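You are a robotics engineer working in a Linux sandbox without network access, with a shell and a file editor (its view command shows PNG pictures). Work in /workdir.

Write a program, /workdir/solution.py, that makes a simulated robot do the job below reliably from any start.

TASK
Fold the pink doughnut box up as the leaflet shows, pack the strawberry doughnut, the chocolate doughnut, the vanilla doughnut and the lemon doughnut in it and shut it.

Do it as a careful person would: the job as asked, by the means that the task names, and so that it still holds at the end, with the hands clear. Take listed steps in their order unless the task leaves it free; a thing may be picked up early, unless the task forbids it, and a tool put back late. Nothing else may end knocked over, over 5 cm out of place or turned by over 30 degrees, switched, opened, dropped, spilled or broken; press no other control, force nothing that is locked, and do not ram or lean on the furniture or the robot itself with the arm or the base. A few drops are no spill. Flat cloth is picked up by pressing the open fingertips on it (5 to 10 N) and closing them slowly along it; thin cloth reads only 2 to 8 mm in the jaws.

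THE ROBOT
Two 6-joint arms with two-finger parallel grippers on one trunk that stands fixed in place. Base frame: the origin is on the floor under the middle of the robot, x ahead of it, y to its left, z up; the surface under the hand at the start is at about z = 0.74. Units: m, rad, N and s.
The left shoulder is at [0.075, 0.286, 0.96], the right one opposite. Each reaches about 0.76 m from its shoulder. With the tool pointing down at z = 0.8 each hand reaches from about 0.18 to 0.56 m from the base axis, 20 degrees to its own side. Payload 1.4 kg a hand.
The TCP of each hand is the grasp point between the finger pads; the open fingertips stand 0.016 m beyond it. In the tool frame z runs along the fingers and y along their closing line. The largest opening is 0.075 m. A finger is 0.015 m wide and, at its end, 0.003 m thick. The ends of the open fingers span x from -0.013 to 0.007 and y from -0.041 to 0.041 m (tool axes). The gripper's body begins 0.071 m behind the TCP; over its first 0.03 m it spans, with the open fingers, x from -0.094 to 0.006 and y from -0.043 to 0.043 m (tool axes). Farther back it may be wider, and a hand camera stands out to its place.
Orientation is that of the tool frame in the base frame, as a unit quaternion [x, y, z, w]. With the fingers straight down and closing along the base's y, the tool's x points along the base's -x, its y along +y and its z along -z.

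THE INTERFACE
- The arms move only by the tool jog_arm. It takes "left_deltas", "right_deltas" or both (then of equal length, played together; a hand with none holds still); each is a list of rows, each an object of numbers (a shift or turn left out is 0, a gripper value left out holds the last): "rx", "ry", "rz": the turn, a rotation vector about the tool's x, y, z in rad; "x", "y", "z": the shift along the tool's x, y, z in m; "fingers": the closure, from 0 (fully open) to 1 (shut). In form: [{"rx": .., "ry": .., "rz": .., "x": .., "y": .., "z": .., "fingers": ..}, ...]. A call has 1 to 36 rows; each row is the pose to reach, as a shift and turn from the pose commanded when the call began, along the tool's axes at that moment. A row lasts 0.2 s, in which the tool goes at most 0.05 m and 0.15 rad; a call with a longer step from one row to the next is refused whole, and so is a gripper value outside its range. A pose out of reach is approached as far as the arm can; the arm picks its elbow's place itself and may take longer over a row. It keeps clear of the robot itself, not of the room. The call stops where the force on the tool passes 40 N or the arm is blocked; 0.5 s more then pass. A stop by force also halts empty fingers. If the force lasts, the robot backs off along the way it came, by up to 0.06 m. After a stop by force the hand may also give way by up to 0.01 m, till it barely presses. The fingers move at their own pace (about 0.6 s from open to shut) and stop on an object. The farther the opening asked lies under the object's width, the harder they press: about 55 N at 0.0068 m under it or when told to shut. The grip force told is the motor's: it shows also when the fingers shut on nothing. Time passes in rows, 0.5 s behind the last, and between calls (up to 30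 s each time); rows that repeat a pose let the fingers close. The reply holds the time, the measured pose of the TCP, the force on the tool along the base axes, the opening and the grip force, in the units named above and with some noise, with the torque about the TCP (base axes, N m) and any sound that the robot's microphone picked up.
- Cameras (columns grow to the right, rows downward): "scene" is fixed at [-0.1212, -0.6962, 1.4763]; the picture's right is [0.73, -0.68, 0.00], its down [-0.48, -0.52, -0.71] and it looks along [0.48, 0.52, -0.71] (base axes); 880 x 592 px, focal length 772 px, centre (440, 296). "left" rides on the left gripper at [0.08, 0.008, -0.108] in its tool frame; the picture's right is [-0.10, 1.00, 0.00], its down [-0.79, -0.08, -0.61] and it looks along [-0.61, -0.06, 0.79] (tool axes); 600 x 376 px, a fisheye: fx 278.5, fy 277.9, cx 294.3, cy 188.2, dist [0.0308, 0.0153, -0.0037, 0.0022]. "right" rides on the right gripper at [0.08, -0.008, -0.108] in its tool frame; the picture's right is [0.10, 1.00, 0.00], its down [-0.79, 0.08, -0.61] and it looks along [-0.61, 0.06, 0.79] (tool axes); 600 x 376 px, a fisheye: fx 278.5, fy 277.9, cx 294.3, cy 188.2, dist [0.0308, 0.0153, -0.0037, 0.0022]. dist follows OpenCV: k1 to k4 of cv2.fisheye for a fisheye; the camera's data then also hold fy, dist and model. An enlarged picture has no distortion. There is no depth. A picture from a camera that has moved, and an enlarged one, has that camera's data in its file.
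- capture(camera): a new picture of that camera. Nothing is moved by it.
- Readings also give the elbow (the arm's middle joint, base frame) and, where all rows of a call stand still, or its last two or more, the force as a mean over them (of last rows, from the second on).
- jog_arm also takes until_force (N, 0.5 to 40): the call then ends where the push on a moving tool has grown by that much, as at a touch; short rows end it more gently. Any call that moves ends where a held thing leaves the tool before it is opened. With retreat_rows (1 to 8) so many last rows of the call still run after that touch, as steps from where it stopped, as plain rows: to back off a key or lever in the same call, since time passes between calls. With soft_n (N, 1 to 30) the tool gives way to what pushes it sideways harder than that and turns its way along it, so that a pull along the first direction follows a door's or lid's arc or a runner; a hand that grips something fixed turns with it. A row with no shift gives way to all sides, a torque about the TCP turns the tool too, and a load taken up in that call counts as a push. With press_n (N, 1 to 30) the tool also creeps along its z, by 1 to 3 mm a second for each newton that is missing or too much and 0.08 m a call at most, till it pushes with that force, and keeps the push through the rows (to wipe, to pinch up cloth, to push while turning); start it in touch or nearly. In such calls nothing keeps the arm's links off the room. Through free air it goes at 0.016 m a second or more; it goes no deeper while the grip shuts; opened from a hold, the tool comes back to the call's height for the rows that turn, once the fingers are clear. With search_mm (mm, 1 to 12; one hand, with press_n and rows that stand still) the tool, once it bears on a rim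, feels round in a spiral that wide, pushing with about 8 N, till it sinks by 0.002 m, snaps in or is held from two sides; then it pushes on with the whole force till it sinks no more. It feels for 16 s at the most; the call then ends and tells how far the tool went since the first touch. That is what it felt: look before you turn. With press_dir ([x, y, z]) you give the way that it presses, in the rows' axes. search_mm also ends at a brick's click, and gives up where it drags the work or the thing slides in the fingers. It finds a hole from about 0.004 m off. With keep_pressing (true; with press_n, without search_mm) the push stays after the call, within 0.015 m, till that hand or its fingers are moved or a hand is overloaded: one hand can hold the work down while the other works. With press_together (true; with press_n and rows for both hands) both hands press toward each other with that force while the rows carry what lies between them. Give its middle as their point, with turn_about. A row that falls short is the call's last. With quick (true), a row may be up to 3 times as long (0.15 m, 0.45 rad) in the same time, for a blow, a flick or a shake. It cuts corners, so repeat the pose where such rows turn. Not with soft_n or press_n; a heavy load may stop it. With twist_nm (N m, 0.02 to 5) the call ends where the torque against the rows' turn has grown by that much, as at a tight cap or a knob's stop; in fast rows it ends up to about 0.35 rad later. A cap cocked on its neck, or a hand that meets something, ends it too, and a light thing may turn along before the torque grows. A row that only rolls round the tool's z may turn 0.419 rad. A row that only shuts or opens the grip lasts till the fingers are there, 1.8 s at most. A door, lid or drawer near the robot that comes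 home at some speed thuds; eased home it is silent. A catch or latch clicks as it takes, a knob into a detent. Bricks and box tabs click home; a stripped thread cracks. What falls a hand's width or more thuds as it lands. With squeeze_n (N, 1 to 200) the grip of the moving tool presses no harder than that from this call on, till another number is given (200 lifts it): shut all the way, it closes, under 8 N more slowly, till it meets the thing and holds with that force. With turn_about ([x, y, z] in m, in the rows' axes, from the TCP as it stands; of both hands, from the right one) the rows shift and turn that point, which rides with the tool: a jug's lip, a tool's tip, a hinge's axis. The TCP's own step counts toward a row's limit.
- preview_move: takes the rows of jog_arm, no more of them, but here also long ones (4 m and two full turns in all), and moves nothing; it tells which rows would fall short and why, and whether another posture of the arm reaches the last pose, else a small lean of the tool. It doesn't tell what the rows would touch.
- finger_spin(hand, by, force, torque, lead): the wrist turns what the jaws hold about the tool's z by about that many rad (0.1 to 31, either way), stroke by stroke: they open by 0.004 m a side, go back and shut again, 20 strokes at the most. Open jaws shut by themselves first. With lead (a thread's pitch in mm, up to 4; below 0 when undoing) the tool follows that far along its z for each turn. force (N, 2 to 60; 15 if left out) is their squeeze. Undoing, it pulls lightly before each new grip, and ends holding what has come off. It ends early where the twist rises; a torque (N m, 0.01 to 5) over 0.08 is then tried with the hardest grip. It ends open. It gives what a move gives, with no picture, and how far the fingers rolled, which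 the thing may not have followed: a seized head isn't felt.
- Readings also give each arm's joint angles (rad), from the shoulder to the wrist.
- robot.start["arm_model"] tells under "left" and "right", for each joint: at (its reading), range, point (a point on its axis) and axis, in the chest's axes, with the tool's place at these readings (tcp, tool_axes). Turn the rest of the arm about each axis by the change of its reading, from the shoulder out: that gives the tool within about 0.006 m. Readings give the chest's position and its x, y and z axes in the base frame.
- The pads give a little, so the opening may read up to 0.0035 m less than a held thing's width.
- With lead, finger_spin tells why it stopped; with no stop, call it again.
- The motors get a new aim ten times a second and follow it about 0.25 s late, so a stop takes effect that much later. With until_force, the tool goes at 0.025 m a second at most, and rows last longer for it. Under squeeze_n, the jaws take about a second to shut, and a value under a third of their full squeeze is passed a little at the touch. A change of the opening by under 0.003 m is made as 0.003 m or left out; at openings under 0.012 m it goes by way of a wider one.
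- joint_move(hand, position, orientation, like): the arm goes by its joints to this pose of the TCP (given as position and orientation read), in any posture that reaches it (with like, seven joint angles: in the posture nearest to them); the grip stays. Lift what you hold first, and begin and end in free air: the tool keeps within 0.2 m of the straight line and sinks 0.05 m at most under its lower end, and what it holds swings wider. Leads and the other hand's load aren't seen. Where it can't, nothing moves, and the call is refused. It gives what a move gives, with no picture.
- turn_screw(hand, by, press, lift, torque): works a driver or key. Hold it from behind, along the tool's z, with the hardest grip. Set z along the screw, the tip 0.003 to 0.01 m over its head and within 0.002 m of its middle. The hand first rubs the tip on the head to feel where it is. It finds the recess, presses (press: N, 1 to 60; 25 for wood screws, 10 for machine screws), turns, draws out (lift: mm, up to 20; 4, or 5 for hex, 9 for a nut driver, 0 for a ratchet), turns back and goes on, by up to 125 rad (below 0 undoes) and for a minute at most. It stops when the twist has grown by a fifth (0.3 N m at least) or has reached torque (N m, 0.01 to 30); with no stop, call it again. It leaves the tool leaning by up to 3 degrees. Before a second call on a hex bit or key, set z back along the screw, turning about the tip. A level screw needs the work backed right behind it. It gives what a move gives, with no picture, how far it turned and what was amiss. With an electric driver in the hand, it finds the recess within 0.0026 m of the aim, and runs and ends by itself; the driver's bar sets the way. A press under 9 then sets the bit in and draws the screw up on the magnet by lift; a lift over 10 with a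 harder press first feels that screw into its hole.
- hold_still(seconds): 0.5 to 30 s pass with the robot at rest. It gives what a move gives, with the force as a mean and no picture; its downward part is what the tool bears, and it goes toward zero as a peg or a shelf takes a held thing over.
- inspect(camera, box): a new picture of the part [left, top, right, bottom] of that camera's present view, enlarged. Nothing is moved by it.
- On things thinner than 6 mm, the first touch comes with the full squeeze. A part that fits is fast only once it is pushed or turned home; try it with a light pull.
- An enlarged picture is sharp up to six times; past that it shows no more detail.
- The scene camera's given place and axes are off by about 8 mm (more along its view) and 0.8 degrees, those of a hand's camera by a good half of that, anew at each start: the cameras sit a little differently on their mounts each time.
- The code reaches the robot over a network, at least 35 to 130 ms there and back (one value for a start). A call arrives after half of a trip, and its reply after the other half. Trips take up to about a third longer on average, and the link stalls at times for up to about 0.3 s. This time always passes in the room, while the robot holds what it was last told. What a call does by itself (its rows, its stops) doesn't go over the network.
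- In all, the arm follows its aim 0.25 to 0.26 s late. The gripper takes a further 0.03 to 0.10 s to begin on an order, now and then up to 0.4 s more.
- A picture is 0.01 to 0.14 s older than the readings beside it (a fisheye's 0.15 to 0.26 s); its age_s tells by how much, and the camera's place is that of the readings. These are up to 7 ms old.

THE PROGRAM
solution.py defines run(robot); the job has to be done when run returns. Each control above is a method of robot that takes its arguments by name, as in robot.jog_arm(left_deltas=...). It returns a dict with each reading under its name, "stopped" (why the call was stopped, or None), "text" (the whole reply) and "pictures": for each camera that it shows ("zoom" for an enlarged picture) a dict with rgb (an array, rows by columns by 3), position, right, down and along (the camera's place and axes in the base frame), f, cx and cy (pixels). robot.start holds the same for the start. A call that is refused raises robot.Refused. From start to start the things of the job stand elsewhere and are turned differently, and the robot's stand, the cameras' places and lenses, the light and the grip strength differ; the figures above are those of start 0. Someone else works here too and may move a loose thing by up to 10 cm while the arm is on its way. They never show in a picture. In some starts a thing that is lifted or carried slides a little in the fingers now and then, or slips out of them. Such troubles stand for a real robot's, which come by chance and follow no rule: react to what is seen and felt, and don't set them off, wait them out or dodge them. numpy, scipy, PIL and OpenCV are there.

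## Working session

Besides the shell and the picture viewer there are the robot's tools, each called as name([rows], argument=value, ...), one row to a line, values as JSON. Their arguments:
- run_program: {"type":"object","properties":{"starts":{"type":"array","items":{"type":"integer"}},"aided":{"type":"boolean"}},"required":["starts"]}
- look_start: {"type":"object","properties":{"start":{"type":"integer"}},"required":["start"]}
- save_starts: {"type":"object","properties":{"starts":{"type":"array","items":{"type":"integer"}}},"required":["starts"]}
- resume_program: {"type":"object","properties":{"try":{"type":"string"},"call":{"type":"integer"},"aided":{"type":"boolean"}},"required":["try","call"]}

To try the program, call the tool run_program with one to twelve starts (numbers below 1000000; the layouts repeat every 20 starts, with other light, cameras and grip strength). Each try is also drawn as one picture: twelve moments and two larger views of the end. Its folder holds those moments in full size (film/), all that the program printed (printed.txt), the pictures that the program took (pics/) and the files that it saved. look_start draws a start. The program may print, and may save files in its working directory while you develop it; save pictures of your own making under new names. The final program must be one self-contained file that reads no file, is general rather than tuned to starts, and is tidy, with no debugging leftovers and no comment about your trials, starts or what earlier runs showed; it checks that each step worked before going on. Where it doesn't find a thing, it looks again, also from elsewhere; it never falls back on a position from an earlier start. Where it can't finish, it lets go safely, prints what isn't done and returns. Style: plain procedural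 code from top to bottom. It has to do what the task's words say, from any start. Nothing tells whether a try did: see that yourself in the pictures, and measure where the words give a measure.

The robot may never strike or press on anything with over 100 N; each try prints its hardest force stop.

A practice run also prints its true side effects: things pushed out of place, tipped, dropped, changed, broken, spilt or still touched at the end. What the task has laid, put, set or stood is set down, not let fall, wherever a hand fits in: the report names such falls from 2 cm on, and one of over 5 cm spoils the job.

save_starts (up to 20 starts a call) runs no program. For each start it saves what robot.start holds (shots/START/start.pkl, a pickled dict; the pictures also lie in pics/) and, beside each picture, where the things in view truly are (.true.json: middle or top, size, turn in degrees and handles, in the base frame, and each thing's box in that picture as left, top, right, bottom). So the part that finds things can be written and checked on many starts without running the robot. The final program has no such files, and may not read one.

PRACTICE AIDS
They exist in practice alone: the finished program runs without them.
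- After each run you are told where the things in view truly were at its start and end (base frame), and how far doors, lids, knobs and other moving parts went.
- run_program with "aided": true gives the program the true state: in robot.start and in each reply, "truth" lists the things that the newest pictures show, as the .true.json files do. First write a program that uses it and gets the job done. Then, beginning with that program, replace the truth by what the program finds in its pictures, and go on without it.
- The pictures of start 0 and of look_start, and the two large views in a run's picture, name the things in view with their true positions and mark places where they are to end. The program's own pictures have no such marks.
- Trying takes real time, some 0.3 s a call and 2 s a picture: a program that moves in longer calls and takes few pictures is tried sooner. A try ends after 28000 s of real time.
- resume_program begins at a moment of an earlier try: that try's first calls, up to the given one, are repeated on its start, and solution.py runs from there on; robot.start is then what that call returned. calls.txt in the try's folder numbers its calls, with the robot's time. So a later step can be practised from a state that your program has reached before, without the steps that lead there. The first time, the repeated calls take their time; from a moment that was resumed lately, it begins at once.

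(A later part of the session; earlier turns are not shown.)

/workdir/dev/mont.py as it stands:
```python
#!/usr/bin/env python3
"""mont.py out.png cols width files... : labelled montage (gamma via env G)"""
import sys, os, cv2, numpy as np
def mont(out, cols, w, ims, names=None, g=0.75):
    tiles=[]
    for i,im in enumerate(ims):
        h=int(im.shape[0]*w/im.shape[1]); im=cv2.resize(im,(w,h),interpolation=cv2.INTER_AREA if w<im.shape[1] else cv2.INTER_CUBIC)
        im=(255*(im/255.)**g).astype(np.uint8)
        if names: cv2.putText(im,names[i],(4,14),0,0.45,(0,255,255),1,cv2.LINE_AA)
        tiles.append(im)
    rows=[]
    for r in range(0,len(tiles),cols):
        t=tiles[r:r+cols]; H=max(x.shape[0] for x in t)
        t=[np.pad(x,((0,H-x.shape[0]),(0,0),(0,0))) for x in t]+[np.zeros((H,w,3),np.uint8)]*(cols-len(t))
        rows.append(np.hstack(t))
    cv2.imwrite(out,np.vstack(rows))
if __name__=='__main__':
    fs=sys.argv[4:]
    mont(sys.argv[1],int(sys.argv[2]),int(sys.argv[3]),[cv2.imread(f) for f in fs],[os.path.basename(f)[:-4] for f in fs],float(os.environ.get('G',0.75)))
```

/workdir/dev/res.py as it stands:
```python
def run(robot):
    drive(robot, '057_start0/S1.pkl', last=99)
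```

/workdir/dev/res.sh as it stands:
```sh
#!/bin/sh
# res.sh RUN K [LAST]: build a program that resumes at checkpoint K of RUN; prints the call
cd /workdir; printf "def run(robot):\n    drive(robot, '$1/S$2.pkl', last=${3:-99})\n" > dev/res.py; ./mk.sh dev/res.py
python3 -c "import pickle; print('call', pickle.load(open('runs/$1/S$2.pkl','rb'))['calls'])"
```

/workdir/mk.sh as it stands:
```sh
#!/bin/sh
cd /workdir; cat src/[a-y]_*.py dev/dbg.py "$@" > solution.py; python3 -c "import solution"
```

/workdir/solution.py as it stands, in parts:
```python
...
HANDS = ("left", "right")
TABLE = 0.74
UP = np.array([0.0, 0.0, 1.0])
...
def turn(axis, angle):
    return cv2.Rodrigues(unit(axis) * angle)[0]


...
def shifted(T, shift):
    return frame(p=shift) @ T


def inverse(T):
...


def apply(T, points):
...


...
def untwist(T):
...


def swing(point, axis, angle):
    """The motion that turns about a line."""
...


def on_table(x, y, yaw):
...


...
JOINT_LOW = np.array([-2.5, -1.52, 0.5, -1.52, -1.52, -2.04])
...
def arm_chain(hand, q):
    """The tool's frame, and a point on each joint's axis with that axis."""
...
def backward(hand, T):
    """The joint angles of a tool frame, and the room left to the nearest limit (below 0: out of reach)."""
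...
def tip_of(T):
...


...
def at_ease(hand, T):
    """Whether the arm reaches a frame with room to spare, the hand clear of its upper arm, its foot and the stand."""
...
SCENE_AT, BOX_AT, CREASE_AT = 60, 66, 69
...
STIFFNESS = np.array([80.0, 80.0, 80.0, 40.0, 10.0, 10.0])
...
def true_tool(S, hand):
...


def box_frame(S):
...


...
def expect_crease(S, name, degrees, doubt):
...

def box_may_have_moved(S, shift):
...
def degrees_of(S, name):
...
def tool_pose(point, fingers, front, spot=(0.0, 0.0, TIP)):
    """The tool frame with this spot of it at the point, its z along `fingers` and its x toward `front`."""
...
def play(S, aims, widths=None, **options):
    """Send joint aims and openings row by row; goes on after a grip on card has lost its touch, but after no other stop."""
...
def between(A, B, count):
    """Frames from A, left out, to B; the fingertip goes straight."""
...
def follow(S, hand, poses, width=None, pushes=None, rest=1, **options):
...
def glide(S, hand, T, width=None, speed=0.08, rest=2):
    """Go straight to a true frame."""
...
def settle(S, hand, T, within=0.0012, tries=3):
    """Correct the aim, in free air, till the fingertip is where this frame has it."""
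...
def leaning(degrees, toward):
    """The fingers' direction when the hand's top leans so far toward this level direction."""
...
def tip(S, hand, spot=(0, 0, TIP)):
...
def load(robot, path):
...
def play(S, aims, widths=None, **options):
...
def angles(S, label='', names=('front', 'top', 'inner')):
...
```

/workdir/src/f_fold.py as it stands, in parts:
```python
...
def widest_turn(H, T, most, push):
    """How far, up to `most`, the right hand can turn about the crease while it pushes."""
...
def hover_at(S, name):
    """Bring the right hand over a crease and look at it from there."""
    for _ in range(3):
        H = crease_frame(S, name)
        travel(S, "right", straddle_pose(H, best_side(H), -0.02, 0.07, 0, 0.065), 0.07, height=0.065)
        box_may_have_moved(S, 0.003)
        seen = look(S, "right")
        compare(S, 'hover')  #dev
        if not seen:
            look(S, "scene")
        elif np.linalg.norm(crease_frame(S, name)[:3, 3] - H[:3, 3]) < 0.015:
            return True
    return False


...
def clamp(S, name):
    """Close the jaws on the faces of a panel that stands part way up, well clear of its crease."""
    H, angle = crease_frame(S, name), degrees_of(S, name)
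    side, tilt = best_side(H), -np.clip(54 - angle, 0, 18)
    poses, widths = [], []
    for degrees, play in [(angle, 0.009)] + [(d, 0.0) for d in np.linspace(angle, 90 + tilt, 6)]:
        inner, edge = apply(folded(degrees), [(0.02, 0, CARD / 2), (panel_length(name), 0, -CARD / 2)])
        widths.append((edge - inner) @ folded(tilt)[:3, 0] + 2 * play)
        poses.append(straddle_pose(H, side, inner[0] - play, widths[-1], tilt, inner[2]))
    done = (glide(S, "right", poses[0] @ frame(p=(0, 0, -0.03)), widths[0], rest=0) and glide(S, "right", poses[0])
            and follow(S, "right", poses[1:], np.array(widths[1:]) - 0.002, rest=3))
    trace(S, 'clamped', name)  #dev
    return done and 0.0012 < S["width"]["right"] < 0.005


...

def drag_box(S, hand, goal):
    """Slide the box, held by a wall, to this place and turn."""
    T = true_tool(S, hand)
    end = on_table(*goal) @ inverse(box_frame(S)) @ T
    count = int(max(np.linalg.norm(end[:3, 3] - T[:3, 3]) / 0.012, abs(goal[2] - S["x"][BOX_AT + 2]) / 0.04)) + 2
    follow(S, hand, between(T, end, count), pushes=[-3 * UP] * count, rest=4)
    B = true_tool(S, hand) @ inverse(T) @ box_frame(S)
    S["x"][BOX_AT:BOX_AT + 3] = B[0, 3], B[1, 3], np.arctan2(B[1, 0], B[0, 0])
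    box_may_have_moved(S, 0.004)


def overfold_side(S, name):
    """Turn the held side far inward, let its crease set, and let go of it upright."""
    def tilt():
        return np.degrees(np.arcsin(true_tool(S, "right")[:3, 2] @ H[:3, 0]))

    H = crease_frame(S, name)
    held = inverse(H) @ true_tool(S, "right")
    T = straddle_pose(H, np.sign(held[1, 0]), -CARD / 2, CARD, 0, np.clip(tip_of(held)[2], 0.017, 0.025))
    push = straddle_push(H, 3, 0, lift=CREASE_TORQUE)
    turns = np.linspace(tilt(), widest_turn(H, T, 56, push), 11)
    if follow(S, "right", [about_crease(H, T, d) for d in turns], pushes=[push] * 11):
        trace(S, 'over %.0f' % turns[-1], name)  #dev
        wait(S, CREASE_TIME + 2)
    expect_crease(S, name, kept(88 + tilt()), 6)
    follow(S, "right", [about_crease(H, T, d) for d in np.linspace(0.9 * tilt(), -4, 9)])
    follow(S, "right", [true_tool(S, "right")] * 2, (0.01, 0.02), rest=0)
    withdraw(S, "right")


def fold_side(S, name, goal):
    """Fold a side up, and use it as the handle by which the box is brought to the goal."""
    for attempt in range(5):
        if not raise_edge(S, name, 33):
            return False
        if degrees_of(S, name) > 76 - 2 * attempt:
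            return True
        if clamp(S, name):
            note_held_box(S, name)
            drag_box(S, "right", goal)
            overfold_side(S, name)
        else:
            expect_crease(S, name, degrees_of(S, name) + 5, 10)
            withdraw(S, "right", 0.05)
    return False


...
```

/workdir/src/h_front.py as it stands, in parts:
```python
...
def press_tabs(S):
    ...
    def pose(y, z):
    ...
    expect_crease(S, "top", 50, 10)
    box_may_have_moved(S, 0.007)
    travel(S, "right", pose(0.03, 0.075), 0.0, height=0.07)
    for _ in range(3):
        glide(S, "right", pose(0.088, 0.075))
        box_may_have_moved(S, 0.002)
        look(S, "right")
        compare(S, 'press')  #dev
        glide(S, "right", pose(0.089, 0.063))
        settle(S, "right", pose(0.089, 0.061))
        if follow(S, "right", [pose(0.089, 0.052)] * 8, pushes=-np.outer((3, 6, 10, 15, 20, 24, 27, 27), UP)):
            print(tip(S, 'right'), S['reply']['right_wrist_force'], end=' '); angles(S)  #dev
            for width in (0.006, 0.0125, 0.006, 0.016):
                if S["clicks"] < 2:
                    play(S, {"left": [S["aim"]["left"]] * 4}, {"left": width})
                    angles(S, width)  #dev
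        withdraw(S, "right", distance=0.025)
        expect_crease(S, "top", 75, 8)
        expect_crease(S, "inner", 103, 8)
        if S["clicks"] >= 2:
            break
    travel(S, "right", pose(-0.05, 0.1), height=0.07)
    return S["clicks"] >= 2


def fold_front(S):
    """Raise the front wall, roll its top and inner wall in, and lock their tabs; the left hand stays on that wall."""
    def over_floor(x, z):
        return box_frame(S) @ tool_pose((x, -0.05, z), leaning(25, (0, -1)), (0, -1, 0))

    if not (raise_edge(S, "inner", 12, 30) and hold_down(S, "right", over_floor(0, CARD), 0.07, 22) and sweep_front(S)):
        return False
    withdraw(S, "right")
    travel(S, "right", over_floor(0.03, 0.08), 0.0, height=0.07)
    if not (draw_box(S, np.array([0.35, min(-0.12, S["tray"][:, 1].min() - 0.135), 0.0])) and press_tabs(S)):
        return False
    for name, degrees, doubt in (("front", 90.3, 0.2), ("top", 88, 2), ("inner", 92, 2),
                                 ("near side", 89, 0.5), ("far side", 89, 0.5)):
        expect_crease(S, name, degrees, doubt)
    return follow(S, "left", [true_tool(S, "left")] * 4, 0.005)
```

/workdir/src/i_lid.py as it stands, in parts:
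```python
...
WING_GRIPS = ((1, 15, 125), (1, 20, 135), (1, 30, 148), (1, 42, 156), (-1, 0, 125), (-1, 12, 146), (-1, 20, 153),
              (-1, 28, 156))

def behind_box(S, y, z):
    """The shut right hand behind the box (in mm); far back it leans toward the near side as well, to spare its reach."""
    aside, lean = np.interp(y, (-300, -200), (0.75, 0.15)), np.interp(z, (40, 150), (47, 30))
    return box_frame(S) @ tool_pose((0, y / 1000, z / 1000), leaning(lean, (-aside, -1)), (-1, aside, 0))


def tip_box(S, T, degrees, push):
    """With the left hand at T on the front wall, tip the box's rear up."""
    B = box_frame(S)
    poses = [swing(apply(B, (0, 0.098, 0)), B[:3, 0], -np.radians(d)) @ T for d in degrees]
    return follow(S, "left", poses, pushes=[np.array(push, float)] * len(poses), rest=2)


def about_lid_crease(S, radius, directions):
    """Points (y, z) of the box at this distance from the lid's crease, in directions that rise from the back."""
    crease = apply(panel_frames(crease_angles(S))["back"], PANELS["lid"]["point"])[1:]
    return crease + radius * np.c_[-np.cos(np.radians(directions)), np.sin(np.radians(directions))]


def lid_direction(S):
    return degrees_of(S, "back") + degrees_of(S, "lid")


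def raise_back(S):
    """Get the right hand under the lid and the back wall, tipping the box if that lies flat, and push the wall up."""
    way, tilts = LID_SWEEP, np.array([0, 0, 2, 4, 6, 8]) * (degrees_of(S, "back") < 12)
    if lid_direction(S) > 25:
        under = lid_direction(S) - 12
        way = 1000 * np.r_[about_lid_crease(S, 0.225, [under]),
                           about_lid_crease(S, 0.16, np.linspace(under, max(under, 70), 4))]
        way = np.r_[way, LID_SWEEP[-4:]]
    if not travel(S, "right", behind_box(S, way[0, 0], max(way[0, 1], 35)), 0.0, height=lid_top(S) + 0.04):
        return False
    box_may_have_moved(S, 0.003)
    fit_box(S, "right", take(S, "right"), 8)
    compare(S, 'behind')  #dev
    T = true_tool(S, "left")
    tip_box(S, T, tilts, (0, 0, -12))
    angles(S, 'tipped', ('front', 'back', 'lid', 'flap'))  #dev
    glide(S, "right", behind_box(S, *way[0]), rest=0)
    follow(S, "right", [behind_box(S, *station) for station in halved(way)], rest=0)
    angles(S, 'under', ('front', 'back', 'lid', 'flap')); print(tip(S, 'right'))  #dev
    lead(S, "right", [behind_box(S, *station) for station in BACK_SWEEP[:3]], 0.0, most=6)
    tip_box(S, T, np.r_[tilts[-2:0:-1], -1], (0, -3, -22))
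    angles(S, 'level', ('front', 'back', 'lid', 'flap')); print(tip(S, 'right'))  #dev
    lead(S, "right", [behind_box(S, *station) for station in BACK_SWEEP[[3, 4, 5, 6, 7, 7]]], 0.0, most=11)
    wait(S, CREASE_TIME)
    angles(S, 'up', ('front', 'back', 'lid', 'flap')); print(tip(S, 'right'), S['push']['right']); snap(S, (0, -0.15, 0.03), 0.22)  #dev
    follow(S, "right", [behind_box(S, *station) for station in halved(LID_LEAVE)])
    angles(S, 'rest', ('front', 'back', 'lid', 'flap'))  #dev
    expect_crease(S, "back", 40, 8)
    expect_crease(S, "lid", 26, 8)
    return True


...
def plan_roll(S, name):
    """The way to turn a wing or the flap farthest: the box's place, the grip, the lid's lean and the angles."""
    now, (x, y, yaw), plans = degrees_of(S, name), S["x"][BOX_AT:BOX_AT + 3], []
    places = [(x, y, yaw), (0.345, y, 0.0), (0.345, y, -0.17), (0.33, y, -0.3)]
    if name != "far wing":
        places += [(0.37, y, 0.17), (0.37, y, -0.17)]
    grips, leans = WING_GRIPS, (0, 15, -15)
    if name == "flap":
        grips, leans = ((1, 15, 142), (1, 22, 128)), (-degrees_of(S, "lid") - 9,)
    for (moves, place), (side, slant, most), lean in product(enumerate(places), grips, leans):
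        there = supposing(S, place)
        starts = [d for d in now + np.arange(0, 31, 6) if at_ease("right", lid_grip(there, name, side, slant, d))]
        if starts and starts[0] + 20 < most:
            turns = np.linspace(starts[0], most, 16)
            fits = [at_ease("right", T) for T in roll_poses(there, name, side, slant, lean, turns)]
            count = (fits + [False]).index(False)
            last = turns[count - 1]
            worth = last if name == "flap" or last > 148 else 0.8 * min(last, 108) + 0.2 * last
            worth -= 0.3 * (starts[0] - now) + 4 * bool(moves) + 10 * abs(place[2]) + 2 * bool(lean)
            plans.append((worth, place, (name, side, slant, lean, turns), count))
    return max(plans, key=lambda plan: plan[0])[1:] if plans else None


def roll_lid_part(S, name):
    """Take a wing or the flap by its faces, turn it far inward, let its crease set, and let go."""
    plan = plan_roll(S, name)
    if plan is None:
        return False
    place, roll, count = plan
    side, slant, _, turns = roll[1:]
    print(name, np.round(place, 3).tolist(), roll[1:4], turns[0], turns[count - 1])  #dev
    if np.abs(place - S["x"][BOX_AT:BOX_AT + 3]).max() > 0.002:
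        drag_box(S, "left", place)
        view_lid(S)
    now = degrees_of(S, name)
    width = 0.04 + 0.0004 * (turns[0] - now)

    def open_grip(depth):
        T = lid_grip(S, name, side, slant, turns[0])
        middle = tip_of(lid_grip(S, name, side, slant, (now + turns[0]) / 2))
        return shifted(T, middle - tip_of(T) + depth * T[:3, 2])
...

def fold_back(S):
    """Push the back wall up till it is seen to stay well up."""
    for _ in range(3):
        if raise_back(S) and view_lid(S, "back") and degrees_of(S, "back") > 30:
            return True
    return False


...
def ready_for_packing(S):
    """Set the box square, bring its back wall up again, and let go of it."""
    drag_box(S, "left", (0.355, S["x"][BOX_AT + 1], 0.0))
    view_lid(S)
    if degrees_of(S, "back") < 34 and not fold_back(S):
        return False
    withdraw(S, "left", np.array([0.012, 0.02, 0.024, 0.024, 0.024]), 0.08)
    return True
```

```bash
cd /workdir && cut -c1-230 runs/060_start0/printed.txt | head -118
```

```text
23 hover near 0.99  [ 429. -235.] 4.4 ([0.413, -0.238], 4.0)
30 shut w 44.9 12.4 [24.9  0.3 -0.9] [-3.3, -2.3, 28.5] -0.0 [-15.  -3.] -0
32 turned 44 w 43.5 9.7 [17.9  0.8 20. ] [1.9, -1.3, 13.0] 44.0 [-15.  -3.] -0
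36 held w 43.5 9.3 [18.7  0.6 21.3] [0.7, -0.7, 14.4] 44.2 [-16.  -3.] -0
41 hover near 0.99  [ 429.8 -235.5] 4.1 ([0.413, -0.238], 4.0)
48 shut w 45.4 21.9 [22.4  1.4  0.2] [-5.3, -1.3, 29.5] 21.1 [-16.8  -2.5] -0
50 turned 44 w 41.6 1.3 [19.   1.8 22.3] [1.7, -0.6, 12.4] 62.1 [-17.8  -4.5] -0
55 held w 41.6 1.0 [19.3  1.8 22.3] [2.7, -1.2, 14.0] 61.7 [-17.8  -4.5] -0
59 hover near 0.97  [ 428.  -236.5] 3.9 ([0.412, -0.24], 4.0)
66 shut w 39.1 5.3 [17.   1.   1.9] [-4.2, 0.6, 25.5] 36.9 [-17.   -3.5] 0
68 turned 44 w 37.9 0.8 [12.6 -0.1 18.3] [3.1, 0.8, 13.7] 79.6 [-17.   -3.5] 0
72 held w 37.5 1.9 [15.  -0.2 19.3] [1.5, -0.4, 12.9] 78.7 [-17.   -3.5] 0
77 hover near 0.96  [ 427.7 -237.3] 3.8 ([0.411, -0.24], 4.0)
82 clamped w 2.2 36.8 [-0.4 -0.  21.2] [-2.7, -0.1, 1.0] 78.5 [-12.7  -3.7] 0
88 over 50 w 2.2 37.5 [-18.5  -1.4  15.6] [-2.7, 0.8, 6.3] 138.0 [-13.9  -2.1] -0
108 hover near 0.99  [ 378.  -246.4] -0.2 ([0.362, -0.25], -1.0)
111 hover near 0.99  [ 378.9 -247. ] -0.5 ([0.362, -0.25], -1.0)
119 shut w 45.6 16.0 [19.2  3.6 -0.7] [6.8, 1.2, 28.0] 0.3 [-18.9  -3. ] 0
122 turned 44 w 44.5 15.5 [17.   4.7 20. ] [-5.7, -0.4, 20.0] 46.1 [-18.9  -3. ] 0
126 held w 44.4 15.9 [17.   4.6 19.9] [-3.2, -0.3, 20.3] 46.2 [-17.9  -3. ] 0
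132 hover near 0.99  [ 378.3 -247.7] -0.2 ([0.36, -0.25], 0.0)
139 shut w 44.0 16.6 [13.8  2.3  1.7] [7.1, 1.5, 28.9] 25.3 [-21.3  -3.3] 0
142 turned 44 w 41.4 11.2 [12.7  3.8 19.4] [-3.8, 0.0, 19.3] 67.8 [-20.3  -3.3] 0
147 held w 41.4 11.4 [12.8  4.  19.6] [-3.0, -1.0, 18.9] 68.0 [-19.3  -3.3] 0
153 hover near 0.99  [ 376.4 -248. ] 0.3 ([0.358, -0.251], 0.0)
158 clamped w 3.9 12.0 [10.2  0.2 29.8] [8.0, 0.0, 3.3] 65.8 [-22.4  -5. ] -0
163 over 56 w 3.4 54.3 [-15.   -2.   22.1] [1.2, 1.8, 8.1] 141.0 [-6.2 -8.3] 1
178 hover near 1.00 far back ear 0/-10 far front ear 0/-10 [ 384.8 -252.3] 1.4 ([0.367, -0.255], 1.0)
180 hover near 0.88 far back ear 0/-10 far front ear 0/-10 [ 384.5 -252. ] 1.3 ([0.367, -0.255], 1.0)
180 STEP 1 True [81.0, 86.3, -0.9, -10.5, '?', -10.2, -0.0, 0.0, 0.0, 0.0, '?', '?', '?', '?'] [-17.5  -3. ] 0
189 cal left 0 True near 0.93 far front ear 0/-10 [ 384.2 -252.5] 1.6 ([0.367, -0.255], 1.0)
194 cal left 1 True near 0.92 far front ear 0/-10 [ 382.1 -246.7] 2.6 ([0.367, -0.255], 1.0)
197 cal left 2 True near 0.93 far front ear 0/-10 far back ear 0/-10 [ 381.9 -246.3] 2.8 ([0.367, -0.255], 1.0)
203 cal left 3 True near 0.96 far front ear 0/-10 far back ear 0/-10 [ 381.6 -246.4] 2.8 ([0.367, -0.255], 1.0)
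213 far back ear near 0.98 15/16 far back ear -11/-10 back -0/0 [ 381.8 -247. ] 2.7 ([0.367, -0.255], 1.0)
217 gripped w 2.1 54.9 [ 44.3   2.5 -10. ] [1.7, 0.6, 2.5] -12.2 [-14.8  -8. ] -2
226 rolled w 2.0 54.9 [-41.3   2.8  21.7] [-4.3, 0.2, -0.2] 152.8 [-15.8  -8. ] -2
241 far back ear near 0.91 29/33 far back ear 91/90 back -0/-0 [ 382.4 -247.4] 2.5 ([0.367, -0.255], 1.0)
246 far front ear near far front ear 0.96 9/19 far front ear 0/-10 front 0/-0 [ 382.5 -244. ] 2.6 ([0.367, -0.255], 1.0)
256 far front ear near 0.98 22/23 far front ear -10/-10 front 0/-0 [ 382.7 -244.3] 2.5 ([0.367, -0.255], 1.0)
260 gripped w 2.1 55.6 [45.9 -2.  -6.7] [-1.3, -1.1, 1.9] -7.1 [-15.7 -11.7] -1
269 rolled w 2.1 55.0 [-42.5  -3.1  21.9] [-5.9, -1.2, -1.4] 153.6 [-15.7 -10.7] -1
283 far front ear near 0.99 10/10 far front ear 91/90 front 0/-1 [ 383.5 -245.6] 2.6 ([0.367, -0.256], 1.0)
296 near back ear near 0.97 12/12 near back ear 0/-1 back -0/0 [ 382.1 -249.7] 2.5 ([0.367, -0.256], 1.0)
300 gripped w 2.0 55.2 [28.9 -3.1  0.8] [0.6, -2.5, 1.5] 1.1 [-15.1  -6.3] -1
305 rolled w 2.1 54.9 [-28.9  -4.3  13.3] [2.0, 3.3, 1.9] 153.5 [-15.1  -6.3] -1
319 near back ear near 0.98 26/27 near back ear 91/90 back -0/0 [ 383.  -248.1] 2.6 ([0.368, -0.256], 1.0)
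324 near front ear near 0.99 18/18 near front ear -0/-1 front 0/-1 [ 381.6 -245.3] 2.7 ([0.368, -0.256], 1.0)
327 gripped w 2.1 55.3 [26.7  3.7  0.8] [-0.1, 1.2, 1.5] -0.7 [-13.6 -10.7] -2
334 rolled w 2.1 54.3 [-25.2   2.8  14. ] [2.5, 0.5, -1.4] 152.6 [-13.6 -10.7] -2
347 near front ear near 0.99 37/37 near front ear 90/90 front 0/-0 [ 382.6 -247.3] 2.8 ([0.368, -0.256], 1.0)
358 STEP 2 True [80.0, 86.6, 90.4, 89.5, 89.8, '?', '?', '?', '?', 0.0, 0.0, 0.4, 0.1, 0.0] [-14.6  -8.7] 0
363 hover near 0.87  [ 382.6 -246.3] 2.6 ([0.368, -0.256], 1.0)
370 shut w 42.4 15.3 [17.7 -0.4  2.2] [-0.2, 4.2, 28.9] 0.5 [-14.6 -12.7] -2
372 turned 30 w 42.1 13.3 [17.1  0.3 13.9] [0.8, 3.3, 23.2] 29.0 [-14.6 -12.7] -2
376 held w 42.0 13.0 [16.6 -0.9 15. ] [1.8, 2.7, 22.5] 30.1 [-14.6 -12.7] -2
380 hover near 0.89  [ 382.1 -249.5] 2.6 ([0.368, -0.261], 1.0)
392 front near 0.94 front 0/0 [ 380.9 -253.4] 3.1 ([0.368, -0.261], 1.0)
63 43 [57.1 49.3] [98.  29.2] 1.1 [91, 40, 60] [-12.9  -7.6] 1.0 0
65 31 [58.3 30.8] [95.1 18.3] 1.3 [91, 37, 95] [-12.9  -7.6] 1.0 0
68 21 [61.4 13.4] [95.1  5.2] 4.1 [89, 38, 108] [-12.9  -7.6] 1.0 0
75 15 [67.9  5.5] [93.6  0.4] 1.6 [90, 39, 118] [-12.9  -7.6] 1.0 0
drawn [80.6  3.9] [99.6  4. ] 3.5 [90, 44, 122] [-14.   -1.7] -2.0 0
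76 8 [78.8  3.3] [103.2   3.6] 1.9 [90, 39, 120] [-14.    2.3] -2.0 0
78 4 [79.1  4.1] [101.5   4.2] 7.4 [90, 37, 123] [-14.    2.3] -2.0 0
83 4 [83.7  3.1] [100.4   3.2] 9.1 [90, 45, 123] [-14.    0.3] -2.0 0
86 4 [87.9  2.7] [101.3   2.8] 11.2 [90, 51, 122] [-14.    0.3] -2.0 0
451 press near 0.90 far side 85/88 [ 345.  -136.9] -0.8 ([0.336, -0.147], -2.0)
CLEARANCE -13 [46, 14]
[63.1 69.5 36.8] [6.0, 1.1, 20.0] 455  [90.5, 57.8, 116.5] [-10.  -11.1] 0
457 0.006 [90.5, 59.2, 120.2] [-10.  -11.1] 0
458 0.0125 [90.5, 59.7, 119.7] [-10.  -11.1] 0
460 0.006 [90.5, 59.8, 119.6] [-10.  -10.1] 0
462 0.016 [90.5, 59.9, 119.5] [-10.  -10.1] 0
CLEARANCE -1 [46, 14]
465 press near 0.95 inner 103/120 top 75/60 far side 85/88 near side 85/88 [ 344.3 -135.9] -0.9 ([0.335, -0.147], -2.0)
CLEARANCE -12 [46, 14]
[59.8 82.9 56.8] [0.9, 0.3, 26.8] 470  [90.5, 80.0, 100.4] [ -9.3 -11.1] 0 heard: click, click
CLEARANCE -6 [4, 14]
476 STEP 3 True [88.8, 88.8, '?', 89.2, 90.0, 90.0, 90.5, 79.6, 100.8, 0.0, '?', '?', '?', '?'] [ -9.3 -10.1] 0
482 behind near 0.95 inner 92/101 top 88/80 [ 346.4 -138.4] -1.9 ([0.335, -0.146], -2.0)
485 tipped [89.6, '?', -1.1, 0.0] [-11.4  -7.6] 6
492 under [89.6, -2.0, 55.9, '?'] [-11.4  -4.6] 4
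[   2.2 -150.6    3.7]
TEXT ["left  can: row 1 (row 1: the arm would meet the robot's body; short by 0.008 m and 0.017 rad)"]
495 level [90.0, 4.2, 60.5, '?'] [-11.4  -3.6] 5
[   3.8 -133.3   16.4]
506 up [89.6, 60.0, 6.8, '?'] [-8.4  7.4] 2
[  2.9 -92.1  35.4] [-3.7 10.2  1.8]
509 rest [89.6, '?', 25.1, -68.1] [-8.4  7.4] 2
514 lid back back near lid back 0.73 73/141 98/174 inner 92/102 top 88/79 [ 350.1 -124. ] -1.2 ([0.338, -0.131], -3.0)
527 behind near lid back 0.73 73/141 98/174 inner 92/102 top 88/79 flap 3/-68 lid 41/25 [ 349.2 -123.1] 1.2 ([0.339, -0.131], -3.0)
TEXT ["left  can: row 1 (row 1: the arm would meet the robot's body; short by 0.029 m and 0.087 rad)"]
528 tipped [89.6, '?', 25.1, -68.1] [-10.2  -7.9] 2
533 under [89.6, 14.9, 42.3, '?'] [-10.2  -8.9] 2
[   4.2 -151.6    5.8]
TEXT ["left  can: row 1 (row 1: the arm would meet the robot's body; short by 0.028 m and 0.07 rad)"]
537 level [89.6, 30.0, 38.6, '?'] [-11.2  -7.9] 2
[   3.2 -129.2   18.2]
547 up [89.7, 90.5, 29.3, '?'] [-11.2  -7.9] 2
[  1.3 -94.4  32.6] [-3.5  5.8  1.5]
550 rest [89.7, '?', 28.4, -68.3] [-11.2  -7.9] 2
555 lid back back near lid back 0.67 50/100 81/132 inner 92/102 top 87/78 flap 0/-68 lid 26/28 [ 350.6 -123.1] -1.5 ([0.338, -0.131], -3.0)
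566 lid back back near lid back 0.80 61/99 74/117 inner 92/102 top 87/78 flap -1/-68 [ 352.6 -123. ] -1.1 ([0.339, -0.132], -3.0)
566 STEP 4 True [88.8, 88.8, '?', '?', 89.6, 89.6, 89.7, 78.1, 102.3, '?', '?', 0.4, '?', -68.3] [-13.6  -9. ] 2
579 lid back far wing near lid far wing 0.77 56/89 13/19 inner 92/102 top 87/78 flap -13/-68 lid 27/28 [ 351.7 -123.2] -1.6 ([0.339, -0.132], -3.0)
far wing [0.352, -0.123, -0.029] (-1, 0, 15) -0.11013923650301966 125.0
590 far wing lid near lid far wing 0.77 56/89 13/19 inner 92/102 top 87/78 flap -13/-68 far wing -0/0 [ 351.5 -124.3] -1.4 ([0.339, -0.133], -3.0)
595 gripped w 2.0 54.2 [ 26.  -57.6   1.9] [-4.6, 0.5, -0.3] 0.5 [-12.5  -8.7] -2
607 rolled w 2.0 55.1 [-16.1 -47.9  58.8] [4.1, 0.8, 1.2] 124.5 [-12.5  -8.7] -2
617 lid back far wing near lid far wing 0.75 43/76 1/6 inner 92/102 top 87/78 flap -15/-68 lid 21/30 [ 352.  -124.8] -1.4 ([0.34, -0.134], -3.0)
626 lid back far wing near lid far wing 0.72 64/123 9/36 inner 92/102 top 87/78 flap -16/-68 [ 354.2 -125. ] -1.0 ([0.34, -0.134], -3.0)
636 lid back far wing near lid far wing 0.65 58/113 26/50 inner 92/102 top 87/78 flap -17/-68 lid 24/30 [ 352.9 -125. ] -1.1 ([0.34, -0.134], -3.0)
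far wing [0.33, -0.125, -0.3] (-1, 20, 15) 61.12632164804509 153.0
649 lid back  near 0.80 75/104 inner 92/103 top 87/78 flap -23/-68 [ 345.8 -122.8] -7.0 ([0.333, -0.132], -8.0)
653 far wing lid near 0.80 75/104 inner 92/103 top 87/78 far wing 43/72 flap -23/-68 [ 342.8 -124. ] -6.9 ([0.332, -0.133], -9.0)
658 gripped w 2.1 55.5 [ 12.1 -57.9  23.4] [2.5, -0.2, 0.3] 62.9 [-10.8  -9. ] -2
667 rolled w 2.1 54.9 [-35.3 -46.2  47.2] [1.7, 0.9, 2.8] 147.5 [-14.8 -11. ] -5
```

View /workdir/runs/060_start0/film.png

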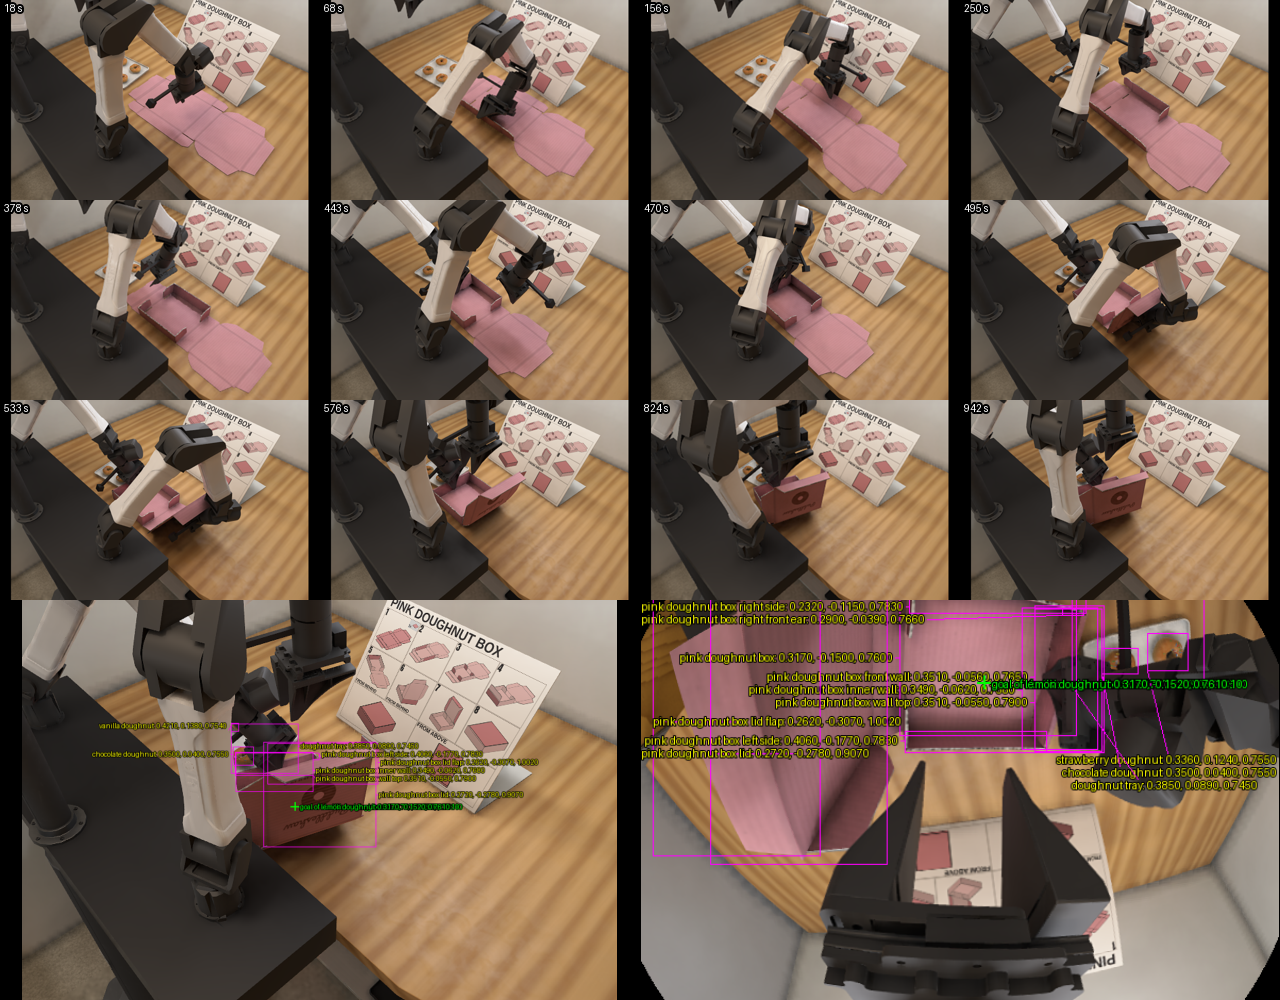

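```bash
cd /workdir && grep -h "let go\|end \[" runs/050_start2/printed.txt runs/053_start2/printed.txt | cut -c1-200; grep -h "tipped\|under\|level\| up \|rest" runs/045_start2/printed.txt | cut -c1-150; ls runs/060_start0/film; ls runs/060_start0/pics | grep zoom | grep png; awk '$2>480 && $2<512' runs/060_start0/calls.txt | tr '\n' ';'; python3 - <<'E'
import pickle,numpy as np
from solution import *
L=pickle.load(open('/workdir/runs/060_start0/log.pkl','rb'))
np.set_printoptions(precision=1,suppress=True,linewidth=200)
for h in HANDS:
    D=[]
    for e in L:
        r=e['reply']
        if r['time']>490 or r['stopped']: continue
        q=e['q'][h]; T,points,axes=arm_chain(h,q)
        tq=np.sum(axes*(np.cross(T[:3,3]-points,r[h+'_wrist_force'])+r[h+'_torque']),axis=1)
        D.append(np.r_[(e['aim'][h]-q)+tq/STIFFNESS, e['aim'][h]-q])
    D=np.array(D)*1000; print(h,'mean',D.mean(0),'sd',D.std(0))
E
```

```text
816 let go [89.6, 75.5, 103.4, 88.7, '?', 26.9] [-5.2  4.8] 0
878 end [89.6, 75.5, 103.4, 89.6, '?', 90.3, 88.7] [-5.1 10.2] 0
485 tipped [89.6, '?', -1.1, 1.2] [-0.6  6.5] 6
492 under [89.6, 10.1, 46.8, '?'] [-0.6  8.5] 4
497 level [90.5, 33.5, 34.7, '?'] [-0.6  8.5] 0
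508 up [90.5, 90.5, 27.6, '?'] [-0.6  8.5] 0
511 rest [90.5, '?', 25.6, 0.3] [-0.6  8.5] 0
00_18s.png
01_68s.png
02_156s.png
03_250s.png
04_378s.png
05_443s.png
06_470s.png
07_495s.png
08_533s.png
09_576s.png
10_824s.png
11_942s.png
120_zoom.png
125_zoom.png
319_zoom.png
344_zoom.png
260 482.1 s jog_arm;261 482.2 s capture;262 484.8 s jog_arm;263 484.9 s capture;264 486.1 s jog_arm;265 491.7 s jog_arm;266 491.8 s capture;267 492.6 s jog_arm;268 493.4 s jog_arm;269 494.2 s jog_arm;270 495.1 s jog_arm;271 495.1 s capture;272 495.9 s jog_arm;273 496.8 s jog_arm;274 497.6 s jog_arm;275 498.5 s jog_arm;276 499.4 s jog_arm;277 500.2 s jog_arm;278 505.8 s hold_still;279 505.8 s capture;280 505.9 s inspect;281 508.9 s jog_arm;282 509.1 s capture;left mean [-1.  -5.5 -3.3  2.  -5.   1.2 -0.2 17.8  7.6  7.4 32.9 -7.9] sd [ 5.6 16.3  7.3 21.9 15.2  7.7  6.9 37.2 18.4 22.4 56.4 16.9]
right mean [ -0.1   5.6   1.1  -4.2   4.4  -1.1  -0.2  32.5  12.4 -11.8 -12.   -3.2] sd [ 4.9 17.2  7.8 31.5 17.5 12.4  5.9 44.6 25.9 36.4 39.3 18.3]
```

```bash
cd /workdir && python3 dev/mont.py m.png 3 520 runs/060_start0/film/07_495s.png runs/060_start0/pics/319_zoom.png runs/060_start0/pics/344_zoom.png
```

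```text
(no output)
```

View /workdir/m.png

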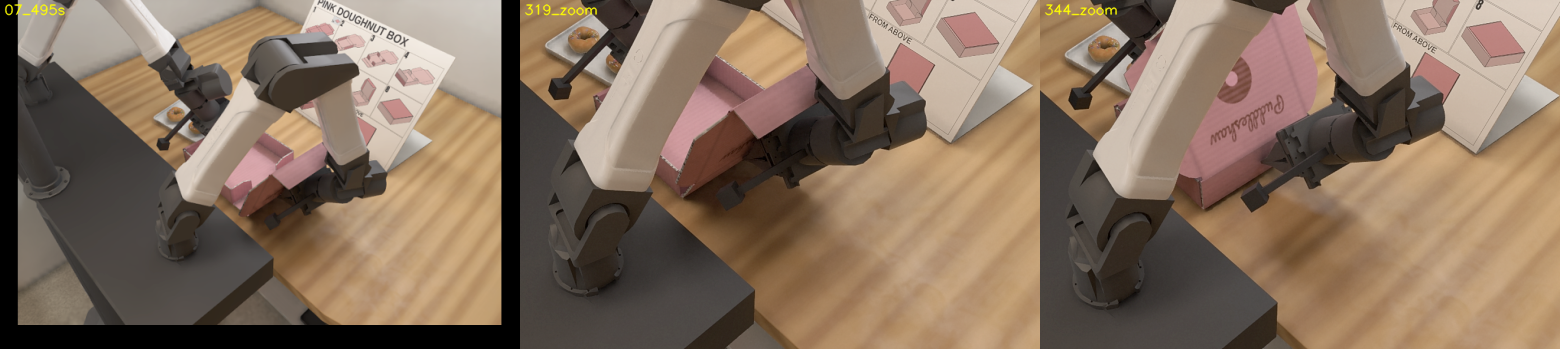

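```bash
cd /workdir && python3 - <<'E'
p='src/f_fold.py'
s=open(p).read()
s=s.replace('[(d, 0.0) for d in np.linspace(angle, 90 + tilt, 6)]','[(d, 0.0) for d in np.linspace(angle, 90 + tilt, 4)]')
s=s.replace('follow(S, "right", poses[1:], np.array(widths[1:]) - 0.002, rest=3))','follow(S, "right", poses[1:], widths[1:-1] + [0.0], rest=4))')
s=s.replace('widest_turn(H, T, 56, push)','widest_turn(H, T, 53, push)')
a=s.index('def drag_box'); b=s.index('def overfold_side')
s=s[:a]+'''def sliding(T, end):
    """Frames that lead slowly from T to the end."""
    v = untwist(inverse(T) @ end)
    return between(T, end, int(max(np.linalg.norm(v[:3]) / 0.012, np.linalg.norm(v[3:]) / 0.04)) + 2)


def note_box_moved(S, motion):
    B = motion @ box_frame(S)
    S["x"][BOX_AT:BOX_AT + 3] = B[0, 3], B[1, 3], np.arctan2(B[1, 0], B[0, 0])
    box_may_have_moved(S, 0.004)


def drag_box(S, goal):
    """Slide the box, held by a side, to this place and turn."""
    T = true_tool(S, "right")
    poses = sliding(T, on_table(*goal) @ inverse(box_frame(S)) @ T)
    follow(S, "right", poses, pushes=[-3 * UP] * len(poses), rest=4)
    note_box_moved(S, true_tool(S, "right") @ inverse(T))


'''+s[b:]
s=s.replace('drag_box(S, "right", goal)','drag_box(S, goal)')
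open(p,'w').write(s)

p='src/h_front.py'
s=open(p).read()
s=s.replace('''    for _ in range(3):
        glide(S, "right", pose(0.088, 0.075))''','''    for y in (0.09, 0.092, 0.088, 0.094, 0.09):
        glide(S, "right", pose(0.088, 0.075))''')
s=s.replace('pose(0.089, 0.063)','pose(y, 0.063)').replace('pose(0.089, 0.061)','pose(y, 0.061)').replace('pose(0.089, 0.052)','pose(y, 0.052)')
s=s.replace('''                    angles(S, width)  #dev
''','''                    angles(S, width)  #dev
            if S["clicks"] >= 2:
                play(S, {"left": [S["aim"]["left"]] * 20}, {"left": 0.02})
                angles(S, 'pressed on')  #dev
''')
s=s.replace('''("top", 88, 2), ("inner", 92, 2)''','''("top", 78, 2), ("inner", 102, 2)''')
s=s.replace('''    return follow(S, "left", [true_tool(S, "left")] * 4, 0.005)
''','''    return True
''')
open(p,'w').write(s)

p='src/i_lid.py'
s=open(p).read()
a=s.index('def behind_box'); b=s.index('def about_lid_crease')
s=s[:a]+'''def behind_box(S, y, z):
    """The shut right hand behind the box (in mm); far back it leans toward the near side as well, to spare its reach.
    While the flap is straight, the hand turns its broad side up, which keeps the flap's edge away from the wrist."""
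    aside, lean = np.interp(y, (-300, -200), (0.75, 0.15)), np.interp(z, (40, 150), (47, 30))
    roll = np.interp(y, (-300, -200), (0, 0.75)) * (degrees_of(S, "flap") < 40)
    T = tool_pose((0, y / 1000, z / 1000), leaning(lean, (-aside, -1)), (-1, aside, 0))
    return box_frame(S) @ swing(tip_of(T), T[:3, 2], -roll) @ T


def grip_front(S):
    """Take the front wall, over which the left hand stands astride, as upright as that arm's reach allows."""
    B = box_frame(S)
    grips = [B @ tool_pose((-0.012, 0.093, 0.005), leaning(lean, (-1, 0)), (-1, 0, 0)) for lean in (0, 8, 16, 24)]
    T = next((T for T in grips if backward("left", T)[0][2] > JOINT_LOW[2] + 0.35), grips[-1])
    poses = between(true_tool(S, "left"), shifted(T, 0.006 * UP), 8)
    follow(S, "left", poses, 0.026)
    settle(S, "left", poses[-1], 0.002, 2)
    follow(S, "left", [T] * 6, (0.026, 0.026, 0.012, 0.005), pushes=[-6 * UP] * 6)
    S["held"] = (B, T)
    box_may_have_moved(S, 0.004)
    print('grip', S['width']['left'], S['reply']['left_gripper_force'], tip(S, 'left')); angles(S)  #dev
    return 0.006 < S["width"]["left"] < 0.014


def tip_box(S, degrees, down):
    """With the left hand on the front wall, tip the box's rear up by these angles; below zero it is pressed down."""
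    B, T = S["held"]
    poses = [swing(apply(B, (0, 0.098, 0)), B[:3, 0], -np.radians(d)) @ T for d in degrees]
    return follow(S, "left", poses, pushes=[-down * UP] * len(poses), rest=2)


def shift_box(S, goal):
    """Slide the box, held by its front wall, to this place and turn."""
    motion, before = on_table(*goal) @ inverse(box_frame(S)), true_tool(S, "left")
    S["held"] = [motion @ F for F in S["held"]]
    poses = sliding(before, S["held"][1])
    follow(S, "left", poses, pushes=[-UP] * len(poses), rest=4)
    tip_box(S, (-1, -2), 10)
    note_box_moved(S, true_tool(S, "left") @ inverse(before))


'''+s[b:]
s=s.replace('''    T = true_tool(S, "left")
    tip_box(S, T, tilts, (0, 0, -12))''','''    tip_box(S, tilts, 12)''')
s=s.replace('tip_box(S, T, np.r_[tilts[-2:0:-1], -1], (0, -3, -22))','tip_box(S, np.r_[tilts[-2:0:-1], -3], 20)')
s=s.replace('''    angles(S, 'rest', ('front', 'back', 'lid', 'flap'))  #dev
''','''    tip_box(S, [-2], 10)
    angles(S, 'rest', ('front', 'back', 'lid', 'flap'))  #dev
''')
s=s.replace('''    expect_crease(S, "back", 40, 8)
    expect_crease(S, "lid", 26, 8)''','''    expect_crease(S, "back", 42, 8)
    expect_crease(S, "lid", 32, 8)''')
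s=s.replace('drag_box(S, "left", place)','shift_box(S, place)').replace('drag_box(S, "left", (0.355, S["x"][BOX_AT + 1], 0.0))','shift_box(S, (0.355, S["x"][BOX_AT + 1], 0.0))')
s=s.replace('''def fold_back(S):
    """Push the back wall up till it is seen to stay well up."""''','''def fold_back(S):
    return grip_front(S) and stand_back(S)


def stand_back(S):
    """Push the back wall up till it is seen to stay well up."""''').replace('and not fold_back(S)','and not stand_back(S)')
s=s.replace('grips, leans = WING_GRIPS, (0, 15, -15)','grips, leans = WING_GRIPS, (0, 15, -15, -30)')
open(p,'w').write(s)
E
dev/res.sh 060_start0 4 4; cat > a.py <<'E'
from solution import *
import pickle
S=pickle.load(open('runs/060_start0/S4.pkl','rb'))
for y,z in ((-382,2),(-305,140),(-215,195),(-180,85),(-144,4),(-94,35),(-160,30),(-220,50),(-285,80)):
    T=behind_box(S,y,z); print(y,z,at_ease('right',T),backward('right',T)[0]*57.3, 'cam',1000*(apply(T,(0.08,0,-0.108))-(0,0,TABLE)), 'body',1000*apply(inverse(box_frame(S))@T,(-0.094,0,-0.08)))
E
python3 a.py
```

```text
call 259
-382 2 True [-56.6  59.4  83.2  56.5  43.8  26.5] cam [ 219.3 -540.5   86.6] body [  33.1 -494.6   67.5]
-305 140 True [-43.6  23.  102.6  58.   31.4   6.8] cam [ 236.4 -443.1  245.7] body [  45.1 -401.6  221.8]
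-215 195 True [-22.9  13.2  99.   72.6  29.6  46.3] cam [ 252.9 -434.9  278.6] body [  73.6 -232.2  306.1]
-180 85 True [-21.   23.4 115.5  50.6  39.1  57.9] cam [ 263.7 -426.2  144.8] body [  66.1 -202.8  199.7]
-144 4 True [-18.1  37.  122.1  30.1  46.3  55.6] cam [ 263.2 -396.4   48.7] body [  64.1 -180.4  116.3]
-94 35 True [ -8.9  27.8 127.8  23.8  47.   42.2] cam [ 264.1 -346.5   79.7] body [  64.1 -130.4  147.3]
-160 30 True [-20.9  33.7 119.3  39.   45.8  59.5] cam [ 263.  -412.4   74.7] body [  64.1 -196.4  142.3]
-220 50 True [-31.5  34.1 112.5  48.5  43.4  55.8] cam [ 244.1 -453.1  104.8] body [  66.8 -270.3  155.2]
-285 80 True [-43.9  31.1 109.6  47.4  40.1  18.9] cam [ 224.5 -448.6  168. ] body [  47.8 -382.2  159.5]
```

```bash
cd /workdir && dev/res.sh 060_start0 4 5
```

```text
call 259
```

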